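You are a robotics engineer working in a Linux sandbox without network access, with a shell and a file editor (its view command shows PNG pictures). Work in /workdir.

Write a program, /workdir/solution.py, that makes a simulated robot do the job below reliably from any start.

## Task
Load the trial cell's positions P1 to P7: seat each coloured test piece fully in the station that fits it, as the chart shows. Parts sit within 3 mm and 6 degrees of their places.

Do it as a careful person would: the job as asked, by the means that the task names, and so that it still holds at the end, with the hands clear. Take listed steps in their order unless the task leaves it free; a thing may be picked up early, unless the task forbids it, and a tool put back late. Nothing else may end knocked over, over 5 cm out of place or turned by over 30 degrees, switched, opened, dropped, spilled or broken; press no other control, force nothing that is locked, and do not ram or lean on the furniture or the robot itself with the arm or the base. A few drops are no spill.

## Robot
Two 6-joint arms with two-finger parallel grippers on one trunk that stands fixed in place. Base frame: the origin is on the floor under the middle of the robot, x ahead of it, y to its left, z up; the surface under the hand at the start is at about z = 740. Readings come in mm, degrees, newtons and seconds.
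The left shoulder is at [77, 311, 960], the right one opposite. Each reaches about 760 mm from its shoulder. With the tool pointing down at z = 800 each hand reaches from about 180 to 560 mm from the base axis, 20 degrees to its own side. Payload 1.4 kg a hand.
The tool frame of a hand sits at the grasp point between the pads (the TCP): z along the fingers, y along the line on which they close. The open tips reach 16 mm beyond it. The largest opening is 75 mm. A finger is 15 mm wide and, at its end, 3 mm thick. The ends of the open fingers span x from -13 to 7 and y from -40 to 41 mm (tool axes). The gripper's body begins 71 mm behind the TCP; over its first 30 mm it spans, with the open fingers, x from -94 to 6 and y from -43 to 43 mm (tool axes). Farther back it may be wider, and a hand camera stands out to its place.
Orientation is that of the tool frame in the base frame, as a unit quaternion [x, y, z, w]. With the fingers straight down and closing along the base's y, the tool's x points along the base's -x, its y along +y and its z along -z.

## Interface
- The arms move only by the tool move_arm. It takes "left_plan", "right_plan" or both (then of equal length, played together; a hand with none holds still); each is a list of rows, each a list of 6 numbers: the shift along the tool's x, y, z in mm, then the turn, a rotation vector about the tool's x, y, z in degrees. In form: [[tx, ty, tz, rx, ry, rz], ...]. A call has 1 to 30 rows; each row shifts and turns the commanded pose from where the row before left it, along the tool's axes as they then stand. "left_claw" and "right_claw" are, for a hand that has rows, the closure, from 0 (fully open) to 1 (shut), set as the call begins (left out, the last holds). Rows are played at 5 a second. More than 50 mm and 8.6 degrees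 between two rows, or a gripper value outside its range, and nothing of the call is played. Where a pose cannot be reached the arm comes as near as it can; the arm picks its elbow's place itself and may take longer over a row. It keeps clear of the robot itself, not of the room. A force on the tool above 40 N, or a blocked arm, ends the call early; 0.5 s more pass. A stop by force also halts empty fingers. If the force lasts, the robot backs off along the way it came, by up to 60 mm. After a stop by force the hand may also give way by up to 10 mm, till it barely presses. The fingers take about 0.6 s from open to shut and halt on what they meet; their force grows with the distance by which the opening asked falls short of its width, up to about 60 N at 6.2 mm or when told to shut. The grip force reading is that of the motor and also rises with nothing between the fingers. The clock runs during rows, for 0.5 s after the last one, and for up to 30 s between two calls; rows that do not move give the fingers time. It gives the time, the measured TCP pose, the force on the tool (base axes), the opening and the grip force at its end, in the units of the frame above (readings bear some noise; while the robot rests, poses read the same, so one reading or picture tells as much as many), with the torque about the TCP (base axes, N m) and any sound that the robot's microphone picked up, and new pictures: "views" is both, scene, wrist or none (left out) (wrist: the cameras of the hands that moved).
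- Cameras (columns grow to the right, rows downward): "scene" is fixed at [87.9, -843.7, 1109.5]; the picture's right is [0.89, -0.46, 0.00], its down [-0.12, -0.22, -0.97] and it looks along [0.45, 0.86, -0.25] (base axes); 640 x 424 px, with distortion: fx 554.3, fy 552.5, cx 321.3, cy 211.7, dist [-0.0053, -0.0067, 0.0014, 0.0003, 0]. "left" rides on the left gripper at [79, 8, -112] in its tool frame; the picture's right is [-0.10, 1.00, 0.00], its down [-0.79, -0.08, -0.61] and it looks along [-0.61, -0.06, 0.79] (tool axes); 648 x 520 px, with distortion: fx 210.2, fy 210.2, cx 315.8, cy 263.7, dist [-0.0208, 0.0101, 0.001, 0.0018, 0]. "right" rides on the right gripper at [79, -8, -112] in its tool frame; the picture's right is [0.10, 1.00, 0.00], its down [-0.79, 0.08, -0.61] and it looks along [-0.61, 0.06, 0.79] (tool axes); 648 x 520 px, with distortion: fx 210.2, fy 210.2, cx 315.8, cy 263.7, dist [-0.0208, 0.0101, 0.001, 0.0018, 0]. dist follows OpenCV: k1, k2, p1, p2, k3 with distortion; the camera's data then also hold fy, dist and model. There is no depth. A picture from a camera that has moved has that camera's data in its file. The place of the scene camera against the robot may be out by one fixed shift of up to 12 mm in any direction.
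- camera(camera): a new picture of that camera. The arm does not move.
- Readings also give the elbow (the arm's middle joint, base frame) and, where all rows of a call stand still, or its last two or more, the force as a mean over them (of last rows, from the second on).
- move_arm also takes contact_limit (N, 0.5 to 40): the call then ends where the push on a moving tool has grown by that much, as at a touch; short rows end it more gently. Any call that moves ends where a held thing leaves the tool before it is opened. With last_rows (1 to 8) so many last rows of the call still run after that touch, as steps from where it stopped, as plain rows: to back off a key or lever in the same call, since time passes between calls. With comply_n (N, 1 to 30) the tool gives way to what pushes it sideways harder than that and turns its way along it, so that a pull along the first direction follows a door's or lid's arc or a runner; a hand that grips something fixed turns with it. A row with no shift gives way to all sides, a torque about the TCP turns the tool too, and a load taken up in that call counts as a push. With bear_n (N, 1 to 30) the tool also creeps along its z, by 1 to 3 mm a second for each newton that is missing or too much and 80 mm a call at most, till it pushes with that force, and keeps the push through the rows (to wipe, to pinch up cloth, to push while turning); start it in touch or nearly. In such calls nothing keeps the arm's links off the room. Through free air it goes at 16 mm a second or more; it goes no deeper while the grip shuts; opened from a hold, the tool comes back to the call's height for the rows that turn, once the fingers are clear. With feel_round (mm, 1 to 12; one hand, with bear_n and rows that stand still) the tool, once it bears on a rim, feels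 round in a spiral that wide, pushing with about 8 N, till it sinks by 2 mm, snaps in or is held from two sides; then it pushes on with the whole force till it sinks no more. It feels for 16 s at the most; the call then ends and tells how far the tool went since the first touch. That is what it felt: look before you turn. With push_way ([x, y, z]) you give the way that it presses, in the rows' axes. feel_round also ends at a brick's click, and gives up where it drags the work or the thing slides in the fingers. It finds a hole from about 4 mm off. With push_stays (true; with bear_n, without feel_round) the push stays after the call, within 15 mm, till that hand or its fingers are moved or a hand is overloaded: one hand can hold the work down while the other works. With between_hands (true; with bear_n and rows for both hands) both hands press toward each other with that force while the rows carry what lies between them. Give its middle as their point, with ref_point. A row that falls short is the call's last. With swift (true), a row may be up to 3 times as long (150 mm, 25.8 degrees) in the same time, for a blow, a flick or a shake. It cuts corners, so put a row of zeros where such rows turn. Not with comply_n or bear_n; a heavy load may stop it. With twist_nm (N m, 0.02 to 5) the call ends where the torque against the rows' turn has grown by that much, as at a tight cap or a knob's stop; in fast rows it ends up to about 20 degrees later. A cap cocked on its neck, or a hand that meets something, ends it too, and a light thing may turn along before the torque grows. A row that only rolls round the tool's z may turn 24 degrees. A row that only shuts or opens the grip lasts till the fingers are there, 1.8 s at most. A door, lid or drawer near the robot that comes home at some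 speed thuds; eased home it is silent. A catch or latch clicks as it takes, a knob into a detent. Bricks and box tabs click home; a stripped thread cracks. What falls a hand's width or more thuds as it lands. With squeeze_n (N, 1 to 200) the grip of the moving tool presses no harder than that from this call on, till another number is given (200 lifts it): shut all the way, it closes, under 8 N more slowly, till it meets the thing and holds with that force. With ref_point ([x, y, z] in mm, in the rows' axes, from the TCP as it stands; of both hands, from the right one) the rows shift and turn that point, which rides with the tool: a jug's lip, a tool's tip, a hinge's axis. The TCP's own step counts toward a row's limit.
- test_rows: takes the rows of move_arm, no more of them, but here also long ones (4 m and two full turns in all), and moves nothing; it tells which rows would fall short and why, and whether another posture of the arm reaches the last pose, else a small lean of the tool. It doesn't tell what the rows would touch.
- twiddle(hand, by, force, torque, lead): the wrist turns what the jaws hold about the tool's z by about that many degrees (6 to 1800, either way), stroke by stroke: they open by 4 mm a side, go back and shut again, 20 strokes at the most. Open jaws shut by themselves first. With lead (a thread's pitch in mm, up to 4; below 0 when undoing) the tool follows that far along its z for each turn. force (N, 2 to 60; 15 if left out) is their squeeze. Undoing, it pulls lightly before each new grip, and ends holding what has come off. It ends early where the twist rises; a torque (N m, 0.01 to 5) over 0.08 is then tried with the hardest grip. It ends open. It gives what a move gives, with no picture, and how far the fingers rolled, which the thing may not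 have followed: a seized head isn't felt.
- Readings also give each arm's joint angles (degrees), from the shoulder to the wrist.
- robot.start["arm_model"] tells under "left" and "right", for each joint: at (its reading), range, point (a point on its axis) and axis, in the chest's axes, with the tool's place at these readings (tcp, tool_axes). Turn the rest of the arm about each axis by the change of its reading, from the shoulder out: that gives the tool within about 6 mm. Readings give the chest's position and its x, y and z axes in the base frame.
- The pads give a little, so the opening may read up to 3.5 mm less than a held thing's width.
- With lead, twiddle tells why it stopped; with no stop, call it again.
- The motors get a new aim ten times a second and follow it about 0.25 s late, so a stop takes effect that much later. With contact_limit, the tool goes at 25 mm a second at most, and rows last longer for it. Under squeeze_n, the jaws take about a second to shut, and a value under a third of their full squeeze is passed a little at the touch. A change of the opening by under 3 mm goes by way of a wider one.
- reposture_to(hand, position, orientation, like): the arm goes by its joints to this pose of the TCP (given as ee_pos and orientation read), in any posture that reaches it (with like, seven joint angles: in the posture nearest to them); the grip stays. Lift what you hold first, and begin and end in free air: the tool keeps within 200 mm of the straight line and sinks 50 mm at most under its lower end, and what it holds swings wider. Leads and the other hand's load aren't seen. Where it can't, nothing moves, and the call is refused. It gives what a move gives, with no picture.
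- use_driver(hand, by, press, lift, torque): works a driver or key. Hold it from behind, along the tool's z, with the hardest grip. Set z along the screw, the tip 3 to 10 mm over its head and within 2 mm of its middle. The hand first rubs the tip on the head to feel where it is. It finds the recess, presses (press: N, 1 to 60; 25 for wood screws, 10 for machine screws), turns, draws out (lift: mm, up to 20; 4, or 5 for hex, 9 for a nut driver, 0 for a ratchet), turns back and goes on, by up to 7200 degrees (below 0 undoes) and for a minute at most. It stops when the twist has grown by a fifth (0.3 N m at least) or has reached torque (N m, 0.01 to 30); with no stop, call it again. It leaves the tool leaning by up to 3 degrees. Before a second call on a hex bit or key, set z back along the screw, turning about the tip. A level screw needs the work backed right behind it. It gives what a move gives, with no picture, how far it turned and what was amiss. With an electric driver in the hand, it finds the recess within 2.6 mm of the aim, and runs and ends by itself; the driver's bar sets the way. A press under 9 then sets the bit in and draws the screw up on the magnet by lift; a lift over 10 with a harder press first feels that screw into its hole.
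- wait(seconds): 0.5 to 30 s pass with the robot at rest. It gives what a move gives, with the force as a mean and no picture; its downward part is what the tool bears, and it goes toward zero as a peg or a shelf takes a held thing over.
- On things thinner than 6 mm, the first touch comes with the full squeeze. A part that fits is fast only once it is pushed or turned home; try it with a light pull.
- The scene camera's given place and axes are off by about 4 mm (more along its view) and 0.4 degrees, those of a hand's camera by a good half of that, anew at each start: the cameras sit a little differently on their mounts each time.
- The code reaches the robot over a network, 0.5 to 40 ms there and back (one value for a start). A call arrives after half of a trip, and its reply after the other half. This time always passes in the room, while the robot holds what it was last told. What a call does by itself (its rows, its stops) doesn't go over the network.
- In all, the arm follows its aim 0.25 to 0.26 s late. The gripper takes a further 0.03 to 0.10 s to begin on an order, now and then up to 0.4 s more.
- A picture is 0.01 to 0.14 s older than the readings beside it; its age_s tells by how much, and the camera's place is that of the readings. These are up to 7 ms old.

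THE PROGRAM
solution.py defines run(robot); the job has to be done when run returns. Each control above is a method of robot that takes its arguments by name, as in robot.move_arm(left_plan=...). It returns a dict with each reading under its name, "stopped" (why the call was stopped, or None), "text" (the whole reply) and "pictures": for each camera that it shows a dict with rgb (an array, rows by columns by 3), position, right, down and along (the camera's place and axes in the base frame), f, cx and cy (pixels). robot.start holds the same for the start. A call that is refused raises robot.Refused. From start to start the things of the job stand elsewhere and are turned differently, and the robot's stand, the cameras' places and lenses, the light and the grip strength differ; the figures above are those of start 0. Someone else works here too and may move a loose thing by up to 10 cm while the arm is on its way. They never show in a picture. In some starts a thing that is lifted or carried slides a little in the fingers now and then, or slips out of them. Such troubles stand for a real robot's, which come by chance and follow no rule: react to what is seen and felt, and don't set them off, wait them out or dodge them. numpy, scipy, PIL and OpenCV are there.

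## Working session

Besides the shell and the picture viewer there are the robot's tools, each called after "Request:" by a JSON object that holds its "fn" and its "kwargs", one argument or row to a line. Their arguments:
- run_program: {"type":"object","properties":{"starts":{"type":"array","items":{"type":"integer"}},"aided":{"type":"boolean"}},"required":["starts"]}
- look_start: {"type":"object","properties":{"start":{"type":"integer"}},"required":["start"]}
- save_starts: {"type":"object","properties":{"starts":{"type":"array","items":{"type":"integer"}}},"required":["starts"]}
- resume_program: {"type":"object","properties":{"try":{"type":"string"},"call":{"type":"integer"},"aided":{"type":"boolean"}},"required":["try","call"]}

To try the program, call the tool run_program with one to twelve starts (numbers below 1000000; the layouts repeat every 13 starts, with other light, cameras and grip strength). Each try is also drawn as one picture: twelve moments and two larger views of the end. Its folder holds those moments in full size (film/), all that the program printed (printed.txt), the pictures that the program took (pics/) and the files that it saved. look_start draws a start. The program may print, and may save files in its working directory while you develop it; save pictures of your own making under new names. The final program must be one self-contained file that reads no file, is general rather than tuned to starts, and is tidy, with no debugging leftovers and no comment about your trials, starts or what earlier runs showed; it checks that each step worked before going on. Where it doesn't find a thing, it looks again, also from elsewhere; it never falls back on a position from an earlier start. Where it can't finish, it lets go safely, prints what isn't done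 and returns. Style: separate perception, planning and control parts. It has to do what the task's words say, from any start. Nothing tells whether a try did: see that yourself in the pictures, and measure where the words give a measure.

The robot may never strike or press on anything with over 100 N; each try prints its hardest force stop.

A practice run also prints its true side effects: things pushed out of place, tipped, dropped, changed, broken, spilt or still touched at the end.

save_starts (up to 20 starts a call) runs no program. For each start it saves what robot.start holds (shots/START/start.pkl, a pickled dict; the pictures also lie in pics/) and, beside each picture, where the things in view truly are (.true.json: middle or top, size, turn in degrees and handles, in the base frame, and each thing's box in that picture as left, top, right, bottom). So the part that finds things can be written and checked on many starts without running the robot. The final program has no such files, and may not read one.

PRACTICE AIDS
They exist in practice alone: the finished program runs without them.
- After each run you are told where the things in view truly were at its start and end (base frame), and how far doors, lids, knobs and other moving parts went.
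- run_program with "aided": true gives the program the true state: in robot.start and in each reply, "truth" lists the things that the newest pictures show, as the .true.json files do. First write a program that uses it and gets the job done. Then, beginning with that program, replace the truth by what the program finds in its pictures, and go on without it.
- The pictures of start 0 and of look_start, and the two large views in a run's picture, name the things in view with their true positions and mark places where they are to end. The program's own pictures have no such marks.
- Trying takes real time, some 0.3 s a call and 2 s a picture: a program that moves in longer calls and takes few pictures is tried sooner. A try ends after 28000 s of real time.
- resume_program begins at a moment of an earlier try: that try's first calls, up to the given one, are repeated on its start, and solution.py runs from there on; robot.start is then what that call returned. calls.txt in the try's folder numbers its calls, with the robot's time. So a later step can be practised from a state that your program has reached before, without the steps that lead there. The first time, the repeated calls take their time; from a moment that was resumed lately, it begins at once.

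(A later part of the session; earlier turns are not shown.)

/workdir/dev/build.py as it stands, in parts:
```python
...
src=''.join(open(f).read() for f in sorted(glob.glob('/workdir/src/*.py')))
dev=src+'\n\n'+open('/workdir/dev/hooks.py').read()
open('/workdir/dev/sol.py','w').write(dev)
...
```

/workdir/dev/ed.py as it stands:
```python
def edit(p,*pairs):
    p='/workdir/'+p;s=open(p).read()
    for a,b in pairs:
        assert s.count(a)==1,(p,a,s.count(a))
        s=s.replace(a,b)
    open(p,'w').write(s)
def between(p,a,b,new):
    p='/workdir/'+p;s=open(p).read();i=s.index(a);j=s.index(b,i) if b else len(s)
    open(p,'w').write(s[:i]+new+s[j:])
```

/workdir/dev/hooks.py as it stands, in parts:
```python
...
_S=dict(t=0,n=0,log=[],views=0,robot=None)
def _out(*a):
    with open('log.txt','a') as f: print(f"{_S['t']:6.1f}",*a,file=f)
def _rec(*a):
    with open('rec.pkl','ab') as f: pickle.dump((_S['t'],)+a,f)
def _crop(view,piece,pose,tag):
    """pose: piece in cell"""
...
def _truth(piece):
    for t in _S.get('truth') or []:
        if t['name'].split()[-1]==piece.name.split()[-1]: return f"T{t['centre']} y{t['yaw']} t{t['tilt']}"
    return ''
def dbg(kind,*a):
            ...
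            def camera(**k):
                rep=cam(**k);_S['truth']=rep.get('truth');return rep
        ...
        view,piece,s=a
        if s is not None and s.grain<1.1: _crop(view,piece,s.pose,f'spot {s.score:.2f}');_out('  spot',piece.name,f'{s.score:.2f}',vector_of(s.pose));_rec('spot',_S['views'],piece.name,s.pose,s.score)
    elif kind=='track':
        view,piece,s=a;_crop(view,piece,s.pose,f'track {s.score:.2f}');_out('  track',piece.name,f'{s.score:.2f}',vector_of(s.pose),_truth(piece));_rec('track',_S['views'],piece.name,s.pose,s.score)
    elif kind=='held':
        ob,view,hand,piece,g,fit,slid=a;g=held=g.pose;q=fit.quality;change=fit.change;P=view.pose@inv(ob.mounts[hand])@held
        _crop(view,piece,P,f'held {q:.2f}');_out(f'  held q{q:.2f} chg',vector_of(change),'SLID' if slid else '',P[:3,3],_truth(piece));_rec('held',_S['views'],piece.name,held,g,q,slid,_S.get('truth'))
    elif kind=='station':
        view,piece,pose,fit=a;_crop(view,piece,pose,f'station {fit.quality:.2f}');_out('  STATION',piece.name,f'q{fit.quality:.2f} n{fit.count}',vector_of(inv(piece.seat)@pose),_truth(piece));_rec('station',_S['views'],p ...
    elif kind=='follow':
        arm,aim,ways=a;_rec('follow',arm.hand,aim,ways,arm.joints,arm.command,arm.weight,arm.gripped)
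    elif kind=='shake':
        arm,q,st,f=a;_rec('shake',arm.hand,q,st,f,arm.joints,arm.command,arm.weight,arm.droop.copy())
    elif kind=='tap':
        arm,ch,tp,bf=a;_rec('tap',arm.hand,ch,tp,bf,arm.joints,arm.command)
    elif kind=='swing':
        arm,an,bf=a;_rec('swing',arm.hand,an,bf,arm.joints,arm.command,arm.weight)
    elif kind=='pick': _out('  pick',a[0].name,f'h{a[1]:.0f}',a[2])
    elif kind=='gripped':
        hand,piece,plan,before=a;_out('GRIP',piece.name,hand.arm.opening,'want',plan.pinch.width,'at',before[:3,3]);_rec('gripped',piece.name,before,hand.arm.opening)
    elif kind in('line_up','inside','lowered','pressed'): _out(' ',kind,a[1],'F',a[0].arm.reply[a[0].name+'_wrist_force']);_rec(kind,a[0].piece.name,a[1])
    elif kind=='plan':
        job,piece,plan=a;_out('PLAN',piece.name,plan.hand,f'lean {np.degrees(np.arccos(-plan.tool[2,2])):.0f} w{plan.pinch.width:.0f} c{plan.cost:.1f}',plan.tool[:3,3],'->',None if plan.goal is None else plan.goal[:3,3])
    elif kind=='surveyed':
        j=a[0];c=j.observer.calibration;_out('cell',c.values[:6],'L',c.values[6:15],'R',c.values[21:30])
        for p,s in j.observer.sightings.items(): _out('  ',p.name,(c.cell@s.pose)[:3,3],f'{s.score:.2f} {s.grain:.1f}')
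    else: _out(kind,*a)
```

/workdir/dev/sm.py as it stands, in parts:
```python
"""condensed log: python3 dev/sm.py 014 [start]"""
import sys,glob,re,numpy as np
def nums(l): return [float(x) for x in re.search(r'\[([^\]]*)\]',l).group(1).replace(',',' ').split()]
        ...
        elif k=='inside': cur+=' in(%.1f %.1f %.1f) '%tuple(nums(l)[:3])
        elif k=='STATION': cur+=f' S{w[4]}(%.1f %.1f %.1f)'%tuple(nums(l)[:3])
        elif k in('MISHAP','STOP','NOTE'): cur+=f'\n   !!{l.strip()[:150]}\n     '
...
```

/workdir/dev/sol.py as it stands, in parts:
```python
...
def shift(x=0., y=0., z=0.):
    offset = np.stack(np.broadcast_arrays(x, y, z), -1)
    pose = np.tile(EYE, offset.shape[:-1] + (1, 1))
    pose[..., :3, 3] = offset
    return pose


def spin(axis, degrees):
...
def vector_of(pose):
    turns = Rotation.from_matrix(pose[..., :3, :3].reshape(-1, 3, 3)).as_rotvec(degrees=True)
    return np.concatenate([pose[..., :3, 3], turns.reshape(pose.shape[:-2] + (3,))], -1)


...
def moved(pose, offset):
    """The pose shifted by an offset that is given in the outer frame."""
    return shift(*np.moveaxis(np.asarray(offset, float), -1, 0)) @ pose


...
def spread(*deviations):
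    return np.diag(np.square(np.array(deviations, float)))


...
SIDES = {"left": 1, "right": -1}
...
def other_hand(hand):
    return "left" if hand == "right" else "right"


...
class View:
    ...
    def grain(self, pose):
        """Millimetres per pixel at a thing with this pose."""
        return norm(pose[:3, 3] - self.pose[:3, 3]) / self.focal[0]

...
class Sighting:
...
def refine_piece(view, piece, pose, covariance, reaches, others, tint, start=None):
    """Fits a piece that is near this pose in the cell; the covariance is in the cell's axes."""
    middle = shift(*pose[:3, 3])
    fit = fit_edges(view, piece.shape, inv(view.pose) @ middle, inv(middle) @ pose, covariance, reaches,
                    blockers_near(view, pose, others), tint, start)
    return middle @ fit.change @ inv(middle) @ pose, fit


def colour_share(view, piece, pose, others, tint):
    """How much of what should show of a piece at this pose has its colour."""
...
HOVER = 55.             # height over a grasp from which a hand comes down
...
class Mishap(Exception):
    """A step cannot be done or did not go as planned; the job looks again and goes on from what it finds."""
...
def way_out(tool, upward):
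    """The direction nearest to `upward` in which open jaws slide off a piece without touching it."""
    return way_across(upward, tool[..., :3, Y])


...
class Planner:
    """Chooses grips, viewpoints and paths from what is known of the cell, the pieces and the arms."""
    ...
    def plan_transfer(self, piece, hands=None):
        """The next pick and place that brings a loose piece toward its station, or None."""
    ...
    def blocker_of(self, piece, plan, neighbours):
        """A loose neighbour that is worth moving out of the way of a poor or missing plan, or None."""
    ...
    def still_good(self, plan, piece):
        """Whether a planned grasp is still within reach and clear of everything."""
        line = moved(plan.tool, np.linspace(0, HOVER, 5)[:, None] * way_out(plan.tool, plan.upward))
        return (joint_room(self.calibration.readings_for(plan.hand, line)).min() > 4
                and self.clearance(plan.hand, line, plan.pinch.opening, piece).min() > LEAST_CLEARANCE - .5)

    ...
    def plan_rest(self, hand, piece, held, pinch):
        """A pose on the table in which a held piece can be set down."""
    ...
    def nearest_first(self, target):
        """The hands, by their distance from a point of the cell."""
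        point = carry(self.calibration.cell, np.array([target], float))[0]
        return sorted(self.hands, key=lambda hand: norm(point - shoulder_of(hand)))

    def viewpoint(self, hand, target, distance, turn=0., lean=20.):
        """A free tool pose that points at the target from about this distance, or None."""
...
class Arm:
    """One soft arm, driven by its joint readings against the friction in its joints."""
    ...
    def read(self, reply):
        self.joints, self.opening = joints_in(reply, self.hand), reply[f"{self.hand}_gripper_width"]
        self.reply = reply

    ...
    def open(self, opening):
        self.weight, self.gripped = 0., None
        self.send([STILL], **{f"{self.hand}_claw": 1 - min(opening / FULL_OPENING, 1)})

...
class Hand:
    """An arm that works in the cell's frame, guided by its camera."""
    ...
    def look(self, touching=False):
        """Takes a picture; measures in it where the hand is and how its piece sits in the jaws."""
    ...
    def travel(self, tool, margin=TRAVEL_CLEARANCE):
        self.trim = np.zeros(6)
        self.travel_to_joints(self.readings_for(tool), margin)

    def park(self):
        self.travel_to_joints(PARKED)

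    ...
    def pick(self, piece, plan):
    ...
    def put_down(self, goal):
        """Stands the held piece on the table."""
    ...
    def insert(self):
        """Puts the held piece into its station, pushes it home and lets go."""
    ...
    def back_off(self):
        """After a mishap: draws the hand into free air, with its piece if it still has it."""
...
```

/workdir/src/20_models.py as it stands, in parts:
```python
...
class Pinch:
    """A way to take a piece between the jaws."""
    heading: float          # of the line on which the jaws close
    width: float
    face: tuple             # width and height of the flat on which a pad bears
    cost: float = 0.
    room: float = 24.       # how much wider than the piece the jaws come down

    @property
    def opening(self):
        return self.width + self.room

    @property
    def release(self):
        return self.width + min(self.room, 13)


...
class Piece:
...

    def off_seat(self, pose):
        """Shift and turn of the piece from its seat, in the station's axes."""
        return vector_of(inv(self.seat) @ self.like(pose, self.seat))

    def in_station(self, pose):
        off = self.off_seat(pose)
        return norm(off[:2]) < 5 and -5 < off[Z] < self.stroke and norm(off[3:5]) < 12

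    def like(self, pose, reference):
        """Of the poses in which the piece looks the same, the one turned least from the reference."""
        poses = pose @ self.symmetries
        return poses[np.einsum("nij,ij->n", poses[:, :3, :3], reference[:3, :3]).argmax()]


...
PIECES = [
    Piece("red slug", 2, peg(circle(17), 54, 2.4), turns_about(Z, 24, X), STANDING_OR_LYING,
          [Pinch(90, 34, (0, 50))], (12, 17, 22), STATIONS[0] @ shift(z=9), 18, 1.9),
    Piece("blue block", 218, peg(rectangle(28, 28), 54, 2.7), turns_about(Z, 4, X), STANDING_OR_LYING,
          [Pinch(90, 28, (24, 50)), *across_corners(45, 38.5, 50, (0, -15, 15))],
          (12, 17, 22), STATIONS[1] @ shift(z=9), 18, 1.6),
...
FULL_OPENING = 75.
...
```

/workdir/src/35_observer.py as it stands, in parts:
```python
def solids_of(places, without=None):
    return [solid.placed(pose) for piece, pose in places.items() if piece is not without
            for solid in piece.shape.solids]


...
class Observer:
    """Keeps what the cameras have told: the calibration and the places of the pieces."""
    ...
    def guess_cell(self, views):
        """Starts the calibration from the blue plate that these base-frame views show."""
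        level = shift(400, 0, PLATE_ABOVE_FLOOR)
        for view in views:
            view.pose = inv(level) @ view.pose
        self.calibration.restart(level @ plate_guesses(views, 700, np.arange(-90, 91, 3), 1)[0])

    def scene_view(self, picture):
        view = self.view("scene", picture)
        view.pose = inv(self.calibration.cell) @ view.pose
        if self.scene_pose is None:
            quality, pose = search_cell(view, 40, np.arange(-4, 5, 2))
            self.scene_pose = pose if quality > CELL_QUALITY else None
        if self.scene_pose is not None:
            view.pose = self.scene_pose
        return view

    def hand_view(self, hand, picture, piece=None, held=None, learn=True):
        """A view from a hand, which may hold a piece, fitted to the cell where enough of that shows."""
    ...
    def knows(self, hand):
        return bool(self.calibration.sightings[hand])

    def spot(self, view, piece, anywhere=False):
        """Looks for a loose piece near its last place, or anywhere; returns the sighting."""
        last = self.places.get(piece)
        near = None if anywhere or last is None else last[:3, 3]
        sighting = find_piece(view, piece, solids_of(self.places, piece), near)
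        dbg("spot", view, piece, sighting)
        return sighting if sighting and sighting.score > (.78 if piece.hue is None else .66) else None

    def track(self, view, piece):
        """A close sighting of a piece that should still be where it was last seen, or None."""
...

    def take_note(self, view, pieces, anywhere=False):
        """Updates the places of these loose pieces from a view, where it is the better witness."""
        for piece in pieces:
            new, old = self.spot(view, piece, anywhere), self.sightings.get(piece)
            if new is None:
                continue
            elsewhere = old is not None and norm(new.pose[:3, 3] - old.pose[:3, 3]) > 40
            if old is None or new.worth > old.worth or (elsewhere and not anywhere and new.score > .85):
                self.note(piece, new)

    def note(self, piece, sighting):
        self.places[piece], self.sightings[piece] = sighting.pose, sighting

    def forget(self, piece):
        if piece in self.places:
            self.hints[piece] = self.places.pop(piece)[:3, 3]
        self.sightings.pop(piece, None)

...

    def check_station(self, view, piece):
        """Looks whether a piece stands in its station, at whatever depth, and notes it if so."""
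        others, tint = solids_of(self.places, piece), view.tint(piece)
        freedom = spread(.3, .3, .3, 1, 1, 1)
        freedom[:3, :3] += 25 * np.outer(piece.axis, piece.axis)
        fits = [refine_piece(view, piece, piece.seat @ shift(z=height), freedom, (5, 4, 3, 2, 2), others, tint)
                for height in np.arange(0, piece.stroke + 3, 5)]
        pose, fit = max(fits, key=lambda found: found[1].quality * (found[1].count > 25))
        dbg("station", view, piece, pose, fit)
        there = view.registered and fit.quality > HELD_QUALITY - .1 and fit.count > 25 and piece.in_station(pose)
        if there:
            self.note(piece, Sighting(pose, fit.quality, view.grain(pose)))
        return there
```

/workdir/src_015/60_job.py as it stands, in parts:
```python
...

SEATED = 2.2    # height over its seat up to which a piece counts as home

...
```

```bash
cd /workdir && cat > /tmp/e3.py <<'EOF'
import sys; sys.path.insert(0,'/workdir/dev')
from ed import *
between('src/35_observer.py','    def check_station(',None,'''    def check_station(self, view, piece):
        """Looks whether a piece stands in its station, at whatever depth, and notes it if so."""
        others, tint, sightings = solids_of(self.places, piece), view.tint(piece), []
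        axes = np.kron(np.eye(2), piece.seat[:3, :3])
        freedom = axes @ spread(.4, .4, 5, 5 if piece.rolls else 1, 1, 1) @ axes.T
        rolls = (0, -15, 15) if piece.rolls else (0,)
        for height, roll in product(np.arange(0, piece.stroke + 3, 5), rolls if view.registered else ()):
            pose, fit = refine_piece(view, piece, piece.seat @ shift(z=height) @ spin(X, roll), freedom,
                                     (5, 4, 3, 2, 2), others, tint)
            likeness = fit.quality if tint is None else colour_share(view, piece, pose, others, tint)
            if likeness > .62 and fit.quality > .45 and fit.count > 25 and piece.in_station(pose):
                score = (likeness + fit.quality) / 2 - .003 * abs(piece.off_seat(pose)[Z])
                sightings.append(Sighting(pose, score, view.grain(pose)))
        if sightings:
            self.note(piece, max(sightings, key=lambda sighting: sighting.score))
        dbg("station", view, piece, self.sightings[piece] if sightings else None)
        return bool(sightings)
''')
edit('src/35_observer.py',("""        if self.scene_pose is not None:
            view.pose = self.scene_pose
""","""        if self.scene_pose is not None:
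            view.pose, view.registered = self.scene_pose, True
"""))
edit('src/20_models.py',("""    def off_seat(self, pose):""",'''    @property
    def rolls(self):
        """Whether it lies in its station on journals, free to turn about its length."""
        return bool((np.abs(self.symmetries[:, Z, Z]) < .9).any())

    def off_seat(self, pose):'''),
("and norm(off[3:5]) < 12","and norm(off[4 if self.rolls else 3:5]) < 12"))
edit('dev/hooks.py',("""view,piece,pose,fit=a;_crop(view,piece,pose,f'station {fit.quality:.2f}');_out('  STATION',piece.name,f'q{fit.quality:.2f} n{fit.count}',vector_of(inv(piece.seat)@pose),_truth(piece));_rec('station',_S['views'],piece.name,pose,fit.quality)""",
"""view,piece,s=a;pose,q=(s.pose,s.score) if s else (piece.seat,0);_crop(view,piece,pose,f'station {q:.2f}');_out('  STATION',piece.name,f'q{q:.2f} g{view.grain(pose):.1f}',piece.off_seat(pose),_truth(piece));_rec('station',_S['views'],piece.name,pose,q)"""))
edit('dev/sm.py',("cur+=f' S{w[4]}(%.1f %.1f %.1f)'%tuple(nums(l)[:3])","cur+=(f' S{w[3][:2]}{w[4][2:]}(%.1f'%nums(l)[2]+(' r%.0f %s)'%(nums(l)[3],w[-1][:5]) if 'shaft' in l else ')')) if w[4]!='q0.00' else ' S-'"))
between('src/60_job.py','SEATED = ',None,'''SEATED, SQUARE = 2.2, 5.    # height over its seat and turn from it up to which a piece counts as home
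ATTEMPTS = 6


class Job:
    def __init__(self, robot):
        self.robot = robot
        arms = {hand: Arm(robot, hand) for hand in SIDES}
        self.observer = Observer(robot.start, arms)
        self.places = self.observer.places
        self.planner = Planner(self.observer.calibration, self.places)
        self.hands = {hand: Hand(arm, self.observer, self.planner) for hand, arm in arms.items()}

    def seated(self, piece):
        if piece not in self.places or not piece.in_station(self.places[piece]):
            return False
        off = piece.off_seat(self.places[piece])
        return off[Z] < SEATED and norm(off[3:]) < SQUARE

    @property
    def loose(self):
        return [piece for piece in PIECES if not self.seated(piece)]

    def use(self, name):
        """Hands the work to one arm; the other one goes out of its way."""
        if any(hand.piece for hand in self.hands.values()):
            raise Mishap("a hand still holds a piece")
        self.hands[other_hand(name)].park()
        return self.hands[name]

    # ---- looking

    def scene_view(self):
        return self.observer.scene_view(self.robot.camera(camera="scene")["pictures"]["scene"])

    def look_at(self, name, target, distance, turn=0., lean=20.):
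        """A view of a point from one hand, or None if the arm cannot get one."""
        tool = self.planner.viewpoint(name, target, distance, turn, lean)
        if tool is None:
            return None
        hand = self.use(name)
        hand.travel(tool, 50.)
        hand.arm.open(FULL_OPENING)
        return hand.look()

    def look_near(self, target, distance, turn=0., lean=20.):
        """A view of a point from the nearest hand that can get one, or None."""
        views = (self.look_at(name, target, distance, turn, lean) for name in self.planner.nearest_first(target))
        return next(filter(None, views), None)

    def survey(self):
        """Finds the cell, calibrates each arm on it and notes where the pieces stand."""
        pictures = self.robot.start["pictures"]
        self.observer.guess_cell([self.observer.view(name, picture) for name, picture in pictures.items()])
        for name in SIDES:
            self.observer.hand_view(name, pictures[name])
        for name, side in SIDES.items():
            for target, turn, lean in (((110, 0, 0), 0, 35), ((-40, 150 * side, 0), 50 * side, 10),
                                       ((30, 330 * side, 0), -40 * side, 25)):
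                view = self.attempt(self.look_at, name, target, 220, turn, lean)
                if view and self.observer.knows(name):
                    self.observer.take_note(view, PIECES, anywhere=True)
        self.planner.hands = [name for name in SIDES if self.observer.knows(name)]
        dbg("surveyed", self)

    def views_for(self, piece):
        """Views in which a lost piece may show: where it was last, then the whole table."""
        hint = self.observer.hints.get(piece)
        places = [] if hint is None else [((*hint[:2], 0), 120, turn) for turn in (0, 45, -45)]
        places += [((x, y, 0), 200, 0) for y in (0, 250, -250, 480, -480) for x in (30, -180)]
        for count, (target, distance, turn) in enumerate(places):
            view = self.look_near(target, distance, turn)
            if view:
                yield view
            if count == 0:
                yield self.scene_view()

    def search(self, piece):
        for view in self.views_for(piece):
            if not self.observer.check_station(view, piece):
                self.observer.take_note(view, [piece], anywhere=True)
            if piece in self.places:
                return
        raise Mishap(f"the {piece.name} is nowhere to be seen")

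    def neighbours(self, piece):
        """The other loose pieces near a piece, the nearest first."""
        gaps = {other: norm(self.places[other][:3, 3] - self.places[piece][:3, 3]) for other in self.places
                if other is not piece and not other.in_station(self.places[other])}
        return [other for other in sorted(gaps, key=gaps.get) if gaps[other] < 200]

    def scout(self, piece):
        """Takes a closer look at the pieces round a piece, if any was seen only from afar."""
        sightings = self.observer.sightings
        for other in self.neighbours(piece):
            if other in sightings and sightings[other].grain > 1.35:
                view = self.look_near(self.places[other][:3, 3], 110)
                if view:
                    self.observer.take_note(view, [piece, *self.neighbours(piece)])

    def confirm(self, piece, views=()):
        """Looks at a piece in its station, from one side after another, till it is seen to be home."""
        self.observer.forget(piece)
        further = (self.look_near(piece.seat[:3, 3], 90, turn, 45) for turn in (25, -25))
        for view in filter(None, chain(views, further)):
            if self.observer.check_station(view, piece) and self.seated(piece):
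                return

    def inspect(self):
        """Looks over the loaded stations once more."""
        doubtful = [piece for piece in PIECES if self.seated(piece)]
        for piece in doubtful[1::3]:
            view = self.look_near(piece.seat[:3, 3], 130) if piece in doubtful else None
            if view:
                doubtful = [other for other in doubtful if view.grain(other.seat) > 1.4
                            or not (self.observer.check_station(view, other) and self.seated(other))]
        for piece in doubtful:
            self.confirm(piece)

    # ---- handling

    def approach(self, piece, planning):
        """Brings a hand over a piece, wherever that has got to meanwhile; returns the plan for it."""
        plan = planning(piece)
        for _ in range(ATTEMPTS):
            if plan is None:
                raise Mishap(f"no grip reaches the {piece.name}")
            dbg("plan", self, piece, plan)
            hand, planned = self.use(plan.hand), self.places[piece]
            hand.travel(moved(plan.tool, HOVER * way_out(plan.tool, plan.upward)))
            hand.arm.open(plan.pinch.opening)
            view = hand.look()
            self.observer.take_note(view, self.neighbours(piece))
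            sighting = self.observer.find_again(view, piece)
            if sighting is None:
                self.observer.forget(piece)
                raise Mishap(f"the {piece.name} is not where it was")
            self.observer.note(piece, sighting)
            change = sighting.pose @ inv(piece.like(planned, sighting.pose))
            adapted = change @ plan.tool
            if norm(adapted[:3, 3] - plan.tool[:3, 3]) < 10 and norm(vector_of(change)[3:]) < 8:
                plan.tool = adapted
                if self.planner.still_good(plan, piece):
                    return plan
            plan = planning(piece)
        raise Mishap(f"the {piece.name} does not stay put")

    def transfer(self, piece, planning):
        """One pick and place, with a look at where the piece has ended."""
        plan = self.approach(piece, planning)
        hand = self.hands[plan.hand]
        hand.pick(piece, plan)
        if plan.goal is None:
            hand.insert()
            self.confirm(piece, [hand.look()])
        else:
            hand.put_down(plan.goal)
            self.observer.take_note(hand.look(), [piece])

    def advance(self, piece):
        """Does the next thing that brings a piece nearer to its seat."""
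        if piece not in self.places:
            return self.search(piece)
        self.scout(piece)
        blocker = self.planner.blocker_of(piece, self.planner.plan_transfer(piece), self.neighbours(piece))
        dbg("blocker", blocker)
        if blocker:
            self.transfer(blocker, self.planner.plan_shift)
        else:
            self.transfer(piece, self.planner.plan_transfer)

    def free_hands(self):
        """Draws both hands into free air; a piece that is still held is set down on the table."""
        for hand in self.hands.values():
            hand.back_off()
        for hand in self.hands.values():
            if hand.piece is not None:
                hand.put_down(self.planner.plan_rest(hand.name, hand.piece, hand.held, hand.pinch))

    def attempt(self, step, *arguments):
        """The result of a step; after a mishap the hands are got free and the result is None."""
        for action in (partial(step, *arguments), *[self.free_hands] * 4):
            try:
                return action()
            except (Mishap, self.robot.Refused) as mishap:
                dbg("MISHAP", mishap)
                print(mishap)

    def load(self, piece):
        for _ in range(2 * ATTEMPTS):
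            if not self.seated(piece):
                self.attempt(self.advance, piece)

    def run(self):
        self.survey()
        for piece in PIECES:
            self.load(piece)
        self.attempt(self.inspect)
        for piece in self.loose:
            self.load(piece)
        for hand in self.hands.values():
            self.attempt(hand.park)
        missing = ", ".join(piece.name for piece in self.loose)
        print(f"Not done: not seated are {missing}." if missing else "All seven pieces are seated.")


def run(robot):
    dbg("start", robot)
    Job(robot).run()
''')
edit('src/35_observer.py',('''    def take_note(self''','''    def find_again(self, view, piece):
        """A sighting of a piece that was noted before and may have been moved since, or None."""
        if piece.in_station(self.places[piece]):
            return self.sightings[piece] if self.check_station(view, piece) else None
        return self.spot(view, piece) or self.track(view, piece)

    def take_note(self'''))
edit('dev/hooks.py',("    elif kind=='plan':","    elif kind=='blocker':\n        if a[0]: _out('NOTE blocker',a[0].name)\n    elif kind=='plan':"))
EOF
python3 /tmp/e3.py && python3 dev/build.py dev && python3 -c "import ast;ast.parse(open('solution.py').read())" && cp -r src src_018
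```

```text
(no output)
```

Request:
{"fn": "run_program", "kwargs": {
  "starts": [0,1,8,9],
  "aided": true
}}

```text
start 0: the program ran to its end; ended at 806 s after 486 calls; force stops 0; side effects: none; picture: runs/018_start0/film.png
truly, at the start (base frame, mm): round slug middle [585.0, 316.0, 767.0], turned -40.0 degrees; square block middle [574.0, -347.0, 767.0], turned -90.0 degrees; hollow bush middle [561.0, -435.0, 762.0], turned 65.0 degrees; hexagon plug middle [382.0, 240.0, 768.0], turned -179.0 degrees; short shaft middle [471.0, 339.0, 755.0], turned 146.0 degrees; flat key middle [709.0, 290.0, 764.0], turned -170.0 degrees; two-hole link middle [435.0, -307.0, 751.0], turned -2.0 degrees
truly, at the end (base frame, mm): 
the right hand has lost its piece
All seven pieces are seated.

start 1: the program ran to its end; ended at 818 s after 498 calls; force stops 0; side effects: none; picture: runs/018_start1/film.png
truly, at the start (base frame, mm): round slug middle [557.0, 193.0, 767.0], turned 4.0 degrees; square block middle [725.0, -440.0, 767.0], turned 15.0 degrees; hollow bush middle [423.0, -309.0, 762.0], turned 12.0 degrees; hexagon plug middle [452.0, 394.0, 768.0], turned 165.0 degrees; short shaft middle [476.0, 228.0, 755.0], turned -179.0 degrees; flat key middle [777.0, 229.0, 764.0], turned -72.0 degrees; two-hole link middle [488.0, -116.0, 751.0], turned -76.0 degrees
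truly, at the end (base frame, mm): round slug middle [612.0, 115.0, 787.0], turned 1.0 degrees; square block middle [708.0, 60.0, 837.0], turned 30.0 degrees; hollow bush middle [612.0, 5.0, 798.0], turned 39.0 degrees; hexagon plug middle [694.0, -50.0, 851.0], turned 148.0 degrees; short shaft middle [612.0, -105.0, 787.0], turned 110.0 degrees; flat key middle [708.0, -151.0, 823.0], turned 90.0 degrees; two-hole link middle [612.0, -215.0, 791.0], turned -130.0 degrees
the blue block does not go into its station
the right arm was stopped: stopped in row 9 (right hand): the held thing left the tool; the commanded pose is now the measured one
All seven pieces are seated.

start 8: the program ran to its end; ended at 644 s after 396 calls; force stops 0; side effects: none; picture: runs/018_start8/film.png
truly, at the start (base frame, mm): round slug middle [547.0, 204.0, 767.0], turned -27.0 degrees; square block middle [704.0, -349.0, 767.0], turned -56.0 degrees; hollow bush middle [508.0, -494.0, 762.0], turned 100.0 degrees; hexagon plug middle [411.0, 187.0, 768.0], turned 19.0 degrees; short shaft middle [476.0, 348.0, 755.0], turned 157.0 degrees; flat key middle [579.0, 320.0, 764.0], turned -23.0 degrees; two-hole link middle [399.0, -282.0, 751.0], turned -138.0 degrees
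truly, at the end (base frame, mm): round slug middle [561.0, 115.0, 787.0], turned -37.0 degrees; square block middle [658.0, 60.0, 837.0], turned -60.0 degrees; hollow bush middle [562.0, 5.0, 798.0], turned 140.0 degrees; hexagon plug middle [644.0, -50.0, 851.0], turned 33.0 degrees; short shaft middle [563.0, -106.0, 787.0], turned 110.0 degrees; flat key middle [658.0, -151.0, 823.0], turned -90.0 degrees; two-hole link middle [562.0, -215.0, 791.0], turned -130.0 degrees
All seven pieces are seated.

start 9: the program ran to its end; ended at 526 s after 327 calls; force stops 0; side effects: none; picture: runs/018_start9/film.png
truly, at the start (base frame, mm): round slug middle [459.0, 203.0, 767.0], turned -150.0 degrees; square block middle [547.0, -393.0, 767.0], turned 150.0 degrees; hollow bush middle [457.0, -376.0, 762.0], turned 74.0 degrees; hexagon plug middle [610.0, 205.0, 768.0], turned -119.0 degrees; short shaft middle [409.0, -13.0, 755.0], turned 93.0 degrees; flat key middle [450.0, 270.0, 764.0], turned 157.0 degrees; two-hole link middle [624.0, -506.0, 751.0], turned -179.0 degrees
truly, at the end (base frame, mm): round slug middle [511.0, 115.0, 787.0], turned -122.0 degrees; square block middle [608.0, 60.0, 837.0], turned -150.0 degrees; hollow bush middle [512.0, 5.0, 798.0], turned 123.0 degrees; hexagon plug middle [594.0, -50.0, 851.0], turned -90.0 degrees; short shaft middle [512.0, -106.0, 787.0], turned 110.0 degrees; flat key middle [608.0, -151.0, 823.0], turned 90.0 degrees; two-hole link middle [512.0, -215.0, 791.0], turned -130.0 degrees
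All seven pieces are seated.
```

```bash
cd /workdir && python3 dev/sm.py 018
```

```text
== 018_start0
~~~
  73 slug l l20 w34 c0.1 hp G32.6 u L0 10 0 in(-0.6 0.2 0.3)  Ssl.92(-0.6)
 126 block r l65 w28 c3.7 hp G27.6 
   !!151.3 NOTE astray [ 0.   0.4 -1.   1.7 -0.2 -0.1]
     uu L1 6 1 1 in(0.2 -0.3 1.5)  Sbl.97(0.6)
 183 bush r l40 w34 c0.9 hp G33.1 
   !!198.7 MISHAP the right hand has lost its piece
     
   !!201.7 NOTE astray [ 0.1  2.1  1.2 -1.1  0.  -0. ]
      S-
 207 bush r l25 w34 c7.6 ~~h~p G33.0 ~u L0 21 10 5 -1~ in(-0.4 0.9 -0.7)  Sbu.85(0.1)
 272 plug l l35 w26 c0.7 
   !!317.1 NOTE astray in tap [ 0.7 -0.1  0.  -0.2  0.7  0.3]
     hhp G25.3 uu L-3 6 0? in(-0.2 0.1 0.6)  Spl.75(-0.1)
 398 shaft l l50 w30 c6.8 hp G29.1 u L-2 6 0 in(-0.2 0.0 0.3)  Ssh.95(0.4 r5 0.1])
 438 key l l50 w16 c9.7 RELAY hp G15.4 u L1 1
 477 key r l50 w44 c2.9 h~p G43.0 uuu L-2 0 in(-0.1 -1.1 1.0)  Ske.89(0.7)
 540 link r l15 w24 c3.3 hp G23.5 uu L-2 8 1 in(-0.8 0.3 0.8)  Sli.86(0.3) Ssl.90(-0.6) Sbl.91(1.4) Sbu.75(-0.3) Spl.79(0.2) Ssh.90(-0.1 r5 0.4]) Ske.87(1.3) Sli.81(0.2) Ssh.92(0.4 r7 -0.4]) Ssh.88(0.2 r6 0.3])
 620 shaft l l50 w30 c12.0  Ssh.95(0.4 r4 0.2])hp G29.2 u L1 10 0 in(-1.3 -0.1 0.3)  Ssh.96(0.1 r-6 ]) Ssh.85(0.7 r-6 -0.8]) Ssh.91(0.3 r-7 0.4])
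 685 shaft l l59 w30 c12.6  Ssh.95(0.3 r-7 0.1])hp G28.9 u L-6 3 0 in(0.9 0.3 0.5)  Ssh.95(0.3 r7 0.7]) Ssh.92(0.1 r9 -0.2]) Ssh.88(0.1 r6 -0.3])
 753 shaft l l50 w30 c7.4  Ssh.96(0.7 r7 0.1])hp G29.0 u L-2 7 0 in(-0.6 0.2 0.3)  Ssh.94(0.2 r-2 0.1])
the right hand has lost its piece
All seven pieces are seated.

== 018_start1
  63 slug l l30 w34 c0.4 hp G32.4 uu L0 6 1 1 in(-1.1 0.5 0.9)  Ssl.94(-0.3)
 105 block r l55 w28 c13.9 RELAY hp G27.5 ~u L1 1
 160 block l l60 w38 c7.8 hp G37.2 uuu L0 17 17 in(0.1 0.3 16.8) uu L0 17 16 in(-0.0 0.3 16.8) uuu L-1 16 16 in(-0.9 1.2 15.9) u L2 19 18 in(6.3 -6.6 18.7) uu L1 17 17 in(0.0 0.3 16.8) uuu L1 17 17 in(0.1 0.1 17.0) uu L1 16 16 in(-0.8 1.2 16.0) uu L2 19 19 in(6.2 -6.6 18.7) 
   !!345.2 MISHAP the blue block does not go into its station
     u L0 -0
 372 block l l60 w38 c7.5 hp G37.1 uu L-1 16 16 in(-0.2 0.3 16.1) u L0 16 16 in(-0.2 0.3 16.2) uu L-1 4 1 in(-0.7 0.8 0.8)  Sbl.89(1.1)
 446 bush r l40 w34 c1.0 h~p G32.9 
   !!474.2 STOP t: 474.2
     
   !!474.2 MISHAP the right arm was stopped: stopped in row 9 (right hand): the held thing left the tool; the commanded pose is now the measured one
     
   !!477.5 NOTE astray [-0.1 -1.8  0.6 -1.1  0.  -0. ]
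      S-
 487 bush r l40 w34 c1.0 h~p G32.6 uu L-2 15 0 in(-0.6 -0.6 0.3)  Sbu.92(-0.3)
 526 plug l l45 w26 c1.8 hp G25.6 [slid 2 0 6 -0 -2 0]uu L-3 4 1 1 in(0.3 0.9 0.9)  Spl.79(-0.0)
 589 shaft l l45 w30 c10.4 hp G29.1 uuu L-0 6 0 in(-0.7 0.4 0.4)  Ssh.96(0.1 r-0 t45)
 644 key l l60 w46 c23.4 RELAY hp G45.0 uu L0 1
 698 key r l55 w44 c3.3 hp G43.4 uu L-4 1 in(-0.6 -0.9 0.8)  Ske.94(0.9)
 743 link r l30 w24 c4.3 hp G23.9 u L-3 3 0 in(0.2 -0.2 0.0)  Sli.87(-0.0) Ssl.91(0.1) Sbl.92(1.5) Sbu.75(-0.3) Ssh.96(0.4 r0 t45) Sli.78(0.2) Spl.89(-0.0) Ske.93(0.5)
the blue block does not go into its station
the right arm was stopped: stopped in row 9 (right hand): the held thing left the tool; the commanded pose is now the measured one
All seven pieces are seated.

== 018_start8
~
  71 slug l l20 w34 c0.1 hp G32.6 u L-2 7 0 in(-0.7 0.2 0.7)  Ssl.90(-0.2)
 113 block r l65 w28 c8.5 
 126 block r l65 w28 c10.8 
   !!129.0 NOTE astray [ 0.1  0.9 -1.9  1.5  0.4 -0.2]
     
 130 block r l60 w28 c5.3 hpp G27.3 
   !!148.8 NOTE astray [ 0.   0.4 -1.9  2.  -0.  -0. ]
     uu L-1 16 16 in(-0.5 -0.3 16.0) uu L-2 4 1 1 in(-0.6 -0.1 0.9)  Sbl.98(0.9)
 204 bush r l35 w34 c0.6 
 211 bush r l35 w34 c0.6 ~h~p G32.9 ~uuu L0 23 9 0 in(-0.7 -0.2 0.3)  Sbu.91(-0.1)
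 269 plug l l35 w26 c0.7 hp G25.2 uu L-1 4 0 in(-0.1 0.4 0.6)  Spl.81(-0.3)
 314 shaft l l45 w30 c6.3 hp G29.0 u
   !!351.0 NOTE astray in tap [ 0.   0.1 -0.8  0.1 -0.  -0. ]
     uuu L-4 1 0 in(0.4 0.2 0.4)  Ssh.94(1.1 r7 t8) Ssh.93(-0.0 r10 t8) Ssh.91(0.2 r8 t8)
 399 shaft l l45 w30 c6.9  Ssh.94(1.0 r8 t8)hp G28.9 uu L0 9 0 in(-0.4 0.3 0.6)  Ssh.96(0.9 r-0 t1)
 457 key l l15 w16 c7.1 RELAY hp G15.1 u L0 0
 498 key r l50 w44 c2.9 hp G43.3 uuu L-0 3 2 2 in(-0.7 -1.1 1.4)  Ske.97(0.9)
 564 link r l20 w24 c4.0 hp G23.3 uu L-2 4 1 1 in(0.1 0.1 0.5)  Sli.91(0.0) Ssl.95(-0.8) Sbl.89(1.6) Sbu.77(-0.0) Spl.96(-0.5) Ssh.97(0.7 r-2 t1) Ske.86(-0.3) Sli.81(0.6)
All seven pieces are seated.

== 018_start9
  67 slug l l10 w34 c0.1 hp G32.3 uu L-3 4 -0 in(-0.2 0.3 -0.3)  Ssl.92(-0.5)
 125 block r l50 w28 c2.2 hp G27.5 [slid 3 0 3 0 0 0]
   !!151.1 NOTE astray [-0.   0.2 -1.   1.8 -0.1  0.1]
     uu L0 6 2 2 in(-0.7 0.2 2.3)  Sbl.95(1.2)
 179 bush r l25 w34 c0.2 hp G33.0 u L-1 19 4 1 in(-0.8 -0.3 0.2)  Sbu.89(-0.8)
 231 plug l l45 w26 c2.3 hp G25.5 uu L0 9 1 1? in(0.3 1.0 1.2)  Spl.81(0.2)
 284 shaft r l40 w30 c10.9 hp G28.8 uuu L-2 8 1 1 in(0.9 -0.3 0.9)  Ssh.93(0.2 r0 t1)
 346 key r l60 w44 c3.2 ~~h~p G43.2 ~uuu L1 16 16 in(-0.7 -0.2 15.2) u L-0 14 14 14 in(-0.7 -1.4 13.8) u L-1 13 4 2 1 in(-0.5 -1.9 0.9)  Ske.94(1.2)
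 440 link r l35 w24 c3.8 hp G23.4 uuuuu L-2 5 1 1 in(-0.5 -0.2 1.0)  Sli.89(-0.0) Ssl.89(0.3) Sbl.92(1.0) Sbu.74(-0.7) Spl.81(1.4) Ssh.94(-0.0 r-0 t1) Ske.97(-0.1) Sli.87(0.5)
All seven pieces are seated.
```

View /workdir/runs/018_start0/film.png

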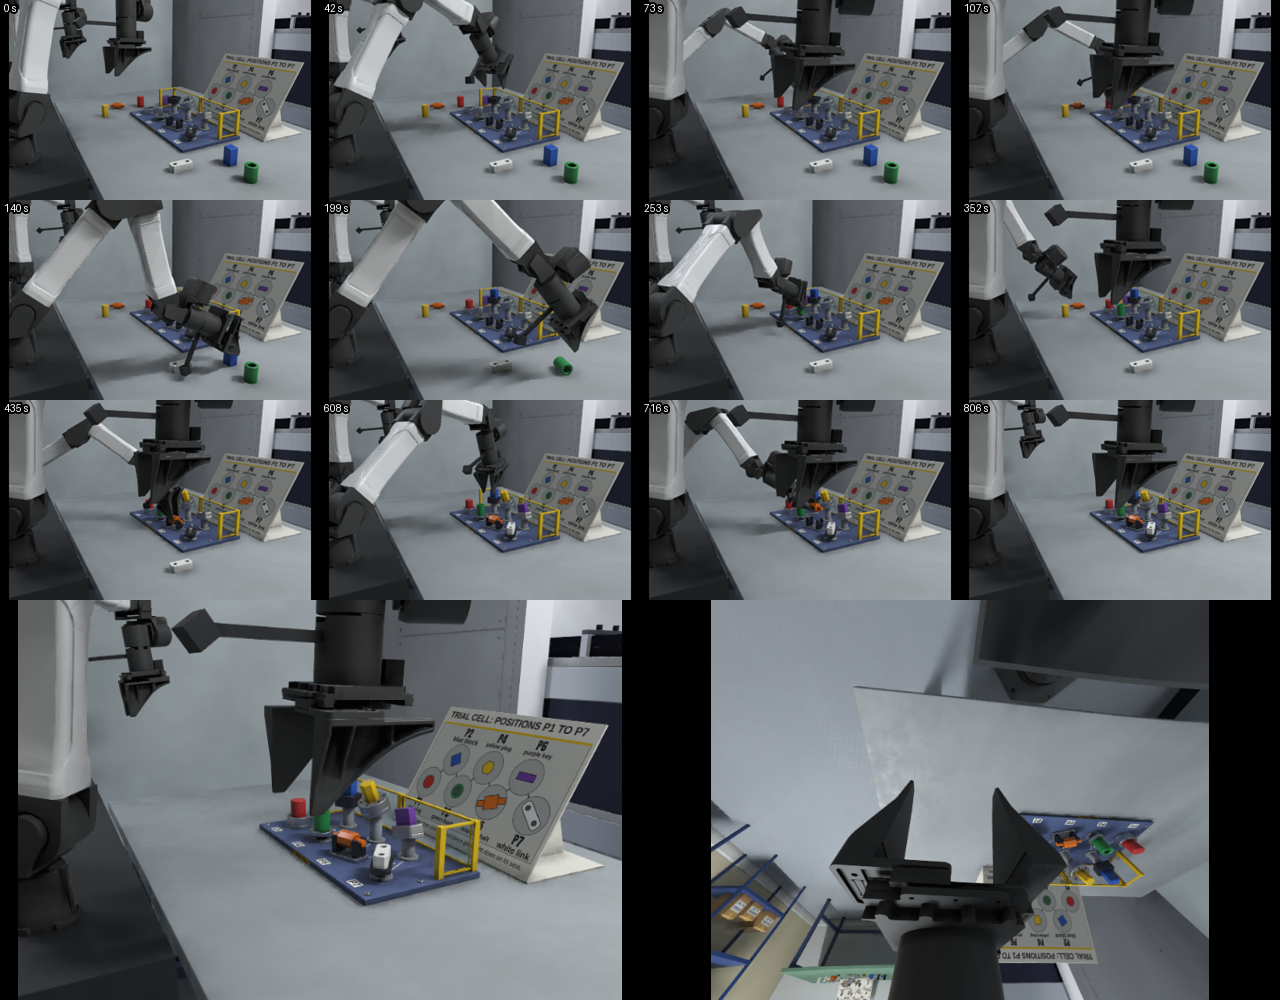

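```bash
cd /workdir && awk '$1>160 && $1<235' runs/018_start1/log.txt | cut -c1-150 | grep -v " v[0-9]* [lr] " | head -40; awk '$1>372 && $1<440' runs/018_start1/log.txt | cut -c1-150 | grep -v " v[0-9]* [lr] "| head -50
```

```text
 160.5 PLAN blue block left lean 60 w38 c7.8 [-260.9   41.2   35.6] -> None
 174.9   spot blue block 0.86 [-260.4   42.3   15.8    0.2   -0.1   30.6]
 177.2   track blue block 0.72 [-260.4   42.1   15.6    0.3   -0.2   30.6] T[353.0, -9.0, 767.0] y30.0 t0
 177.2   spot blue block 0.81 [-260.5   42.3   15.2    0.2   -0.1   27.2]
 177.2   pick blue block h31 [ 0.5 -1.2  4.8 -0.2 -0.2  3.2]
 182.7   track blue block 0.88 [-259.6   41.8   14.2    0.1   -0.1   27.4] T[353.0, -9.0, 767.0] y30.0 t0
 182.7   pick blue block h0 [-1.1 -0.9  0.8  0.2  0.4 -0.3]
 183.8 GRIP blue block 37.2 want 38.5 at [17.3  1.2 12.2]
 186.5   held q0.88 chg [ 0.1  0.   0.2 -0.1  0.6 -0.1]  [-260.5   42.7   67.4] T[352.0, -8.0, 820.0] y30.0 t1
 193.1   held q0.83 chg [-0.1  0.1  0.3  0.  -0.3 -0.1]  [ 96.3 111.  133.5] T[709.0, 60.0, 885.0] y33.0 t0
 198.7   held q0.82 chg [ 0.3  0.1 -0.4  0.1 -0.7 -0.1]  [ 96.6 110.1 112.1] T[710.0, 59.0, 864.0] y33.0 t1
 198.7   line_up [-0.8  1.3 11.1  0.2  0.3 -0.1] F [4.5, -2.1, -0.9]
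 208.3   held q0.87 chg [ 0.1  0.1 -0.1  0.  -0.7 -0.1]  [ 97.5 110.1 113.5] T[711.0, 59.0, 866.0] y33.0 t1
 208.3   line_up [ 0.1  1.  12.5  0.1  0.1 -0. ] F [3.4, -0.9, -0.1]
 213.4   held q0.82 chg [ 0.1  0.  -0.1 -0.  -0.2 -0. ]  [ 98.1 109.4 114.6] T[711.0, 58.0, 867.0] y33.0 t1
 213.4   line_up [ 0.1  0.1 13.6 -0.1  0.  -0.1] F [-3.2, 1.6, -2.4]
 215.5   lowered [ 0.3  0.1  0.3 -0.1  0.  -0.1] F [-4.6, 2.9, 1.9]
 218.2   pressed [ 0.6  0.5 17.1  0.1  0.  -0.1] F [0.2, -0.9, 2.3]
 221.0   pressed [ 0.6  0.2 17.1 -0.1 -0.1 -0.1] F [-1.0, 1.0, 3.6]
 221.0   held q0.82 chg [ 1.   0.1 -1.2  0.  -0.3  0.1]  [ 96.1 110.3 100.8] T[709.0, 59.0, 853.0] y33.0 t0
 221.0   inside [ 0.1  0.3 16.8 -0.1 -0.  -0.1] F [-1.0, 1.0, 3.6]
 226.6   held q0.85 chg [-0.1  0.   0.   0.  -0.3 -0. ]  [ 96.4 110.6 109.6] T[710.0, 60.0, 862.0] y33.0 t0
 226.6   line_up [-0.4  1.6  8.6  0.3  0.2  0.2] F [-1.2, 0.4, -2.0]
 228.7   held q0.85 chg [ 0.1  0.  -0.3  0.1 -0.7 -0.1]  [ 97.4 109.  111.1] T[711.0, 58.0, 863.0] y33.0 t1
 228.7   line_up [-0.4 -0.3 10.1 -0.1  0.1 -0.1] F [-0.9, 0.0, -1.4]
 230.7   lowered [-0.1  0.1  0.4 -0.1  0.1  0. ] F [-3.2, 0.4, 1.5]
 233.4   pressed [ 0.8  0.7 16.6 -0.2 -0.1  0.1] F [0.6, -0.8, 2.7]
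 373.4   spot blue block 0.80 [-221.4  120.7   16.2    0.1    0.1    2.2]
 375.9   track blue block 0.78 [-221.4  120.4   15.5    0.    -0.     2.7] T[391.0, 68.0, 767.0] y2.0 t0
 375.9   pick blue block h31 [ 2.7 -0.1  6.3 -0.2 -0.6 -0.5]
 384.9   track blue block 0.69 [-220.5  119.    14.4   -0.    -0.     2.1] T[391.0, 68.0, 767.0] y2.0 t0
 384.9   pick blue block h0 [-0.2  1.   1.7 -0.2 -0.3  0.2]
 386.7 GRIP blue block 37.1 want 38.5 at [18.2 -0.6 12.5]
 389.8   held q0.78 chg [ 0.2 -0.2 -0.3 -0.1  0.4 -0.1]  [-221.7  120.8   67.9] T[390.0, 69.0, 820.0] y2.0 t0
 396.4   held q0.85 chg [ 0.1  0.1 -0.1 -0.  -0.7 -0.1]  [ 94.4 112.  127.9] T[708.0, 61.0, 880.0] y29.0 t1
 402.2   held q0.82 chg [ 0.2 -0.  -0.3 -0.1 -0.7 -0.1]  [ 97.7 110.5 110.1] T[711.0, 60.0, 862.0] y29.0 t1
 402.2   line_up [ 0.8  0.8  9.1  0.1  0.  -0. ] F [-0.4, 0.2, -1.8]
 403.4   held q0.81 chg [ 0.1 -0.  -0.2 -0.1 -0.6 -0.1]  [ 97.3 109.5 110.2] T[710.0, 59.0, 862.0] y29.0 t1
 403.4   line_up [-0.1  0.1  9.2 -0.1  0.1 -0.3] F [-0.5, 1.0, -2.3]
 406.7   lowered [ 0.5  0.6 -0.6 -0.1  0.1 -0.2] F [-2.5, 2.0, 1.5]
 409.6   pressed [ 0.6  0.3 16.4 -0.1 -0.3 -0. ] F [-1.6, -0.6, 1.5]
 412.4   pressed [ 0.4  0.1 16.3 -0.  -0.5  0.2] F [-1.5, 0.0, 3.3]
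 412.4   held q0.83 chg [ 1.5  0.1 -1.7 -0.1 -0.1 -0. ]  [ 95.7 110.1 100.1] T[709.0, 59.0, 852.0] y30.0 t0
 412.4   inside [-0.2  0.3 16.1 -0.  -0.4  0.1] F [-1.5, 0.0, 3.3]
 418.1   held q0.77 chg [-0.1 -0.  -0.  -0.1 -0.3 -0.1]  [ 96.8 109.  109.4] T[710.0, 58.0, 862.0] y29.0 t1
 418.1   line_up [-0.7 -0.1  8.4  0.1 -0.  -0.1] F [2.0, -1.2, -1.0]
 419.8   lowered [-0.9 -0.4  0.   0.1 -0.  -0.1] F [-3.8, 2.3, 0.3]
 422.6   pressed [-0.1  0.  16.1 -0.  -0.1 -0. ] F [2.3, -1.0, 2.3]
 425.3   pressed [ 0.  -0.  16.1  0.  -0.3  0.1] F [0.8, -1.7, 4.4]
 425.3   held q0.80 chg [ 1.4  0.1 -1.6 -0.1  0.2 -0. ]  [ 95.8 110.2 100.2] T[709.0, 59.0, 853.0] y30.0 t0
 425.3   inside [-0.2  0.3 16.2 -0.  -0.2  0.1] F [0.8, -1.7, 4.4]
 430.8   held q0.85 chg [-0.2  0.  -0.2 -0.1 -0.8 -0.1]  [ 96.4 110.8 114.9] T[710.0, 60.0, 867.0] y30.0 t1
 430.8   line_up [ 0.6  0.9 13.9  0.1 -0.1  0.2] F [2.6, -0.3, -1.6]
 432.9   held q0.87 chg [-0.  -0.  -0.2 -0.  -0.8 -0.1]  [ 95.9 109.4 114.9] T[709.0, 59.0, 867.0] y29.0 t1
 432.9   line_up [-0.6 -0.2 13.9 -0.1  0.1 -0.2] F [4.1, -1.0, 0.1]
 436.4   lowered [-0.4  0.3 -0.7 -0.1  0.1 -0.2] F [-3.0, 1.4, 0.6]
 439.2   pressed [ 0.2  0.4  4.4  0.2  0.  -0. ] F [-2.0, 1.9, -1.7]
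```

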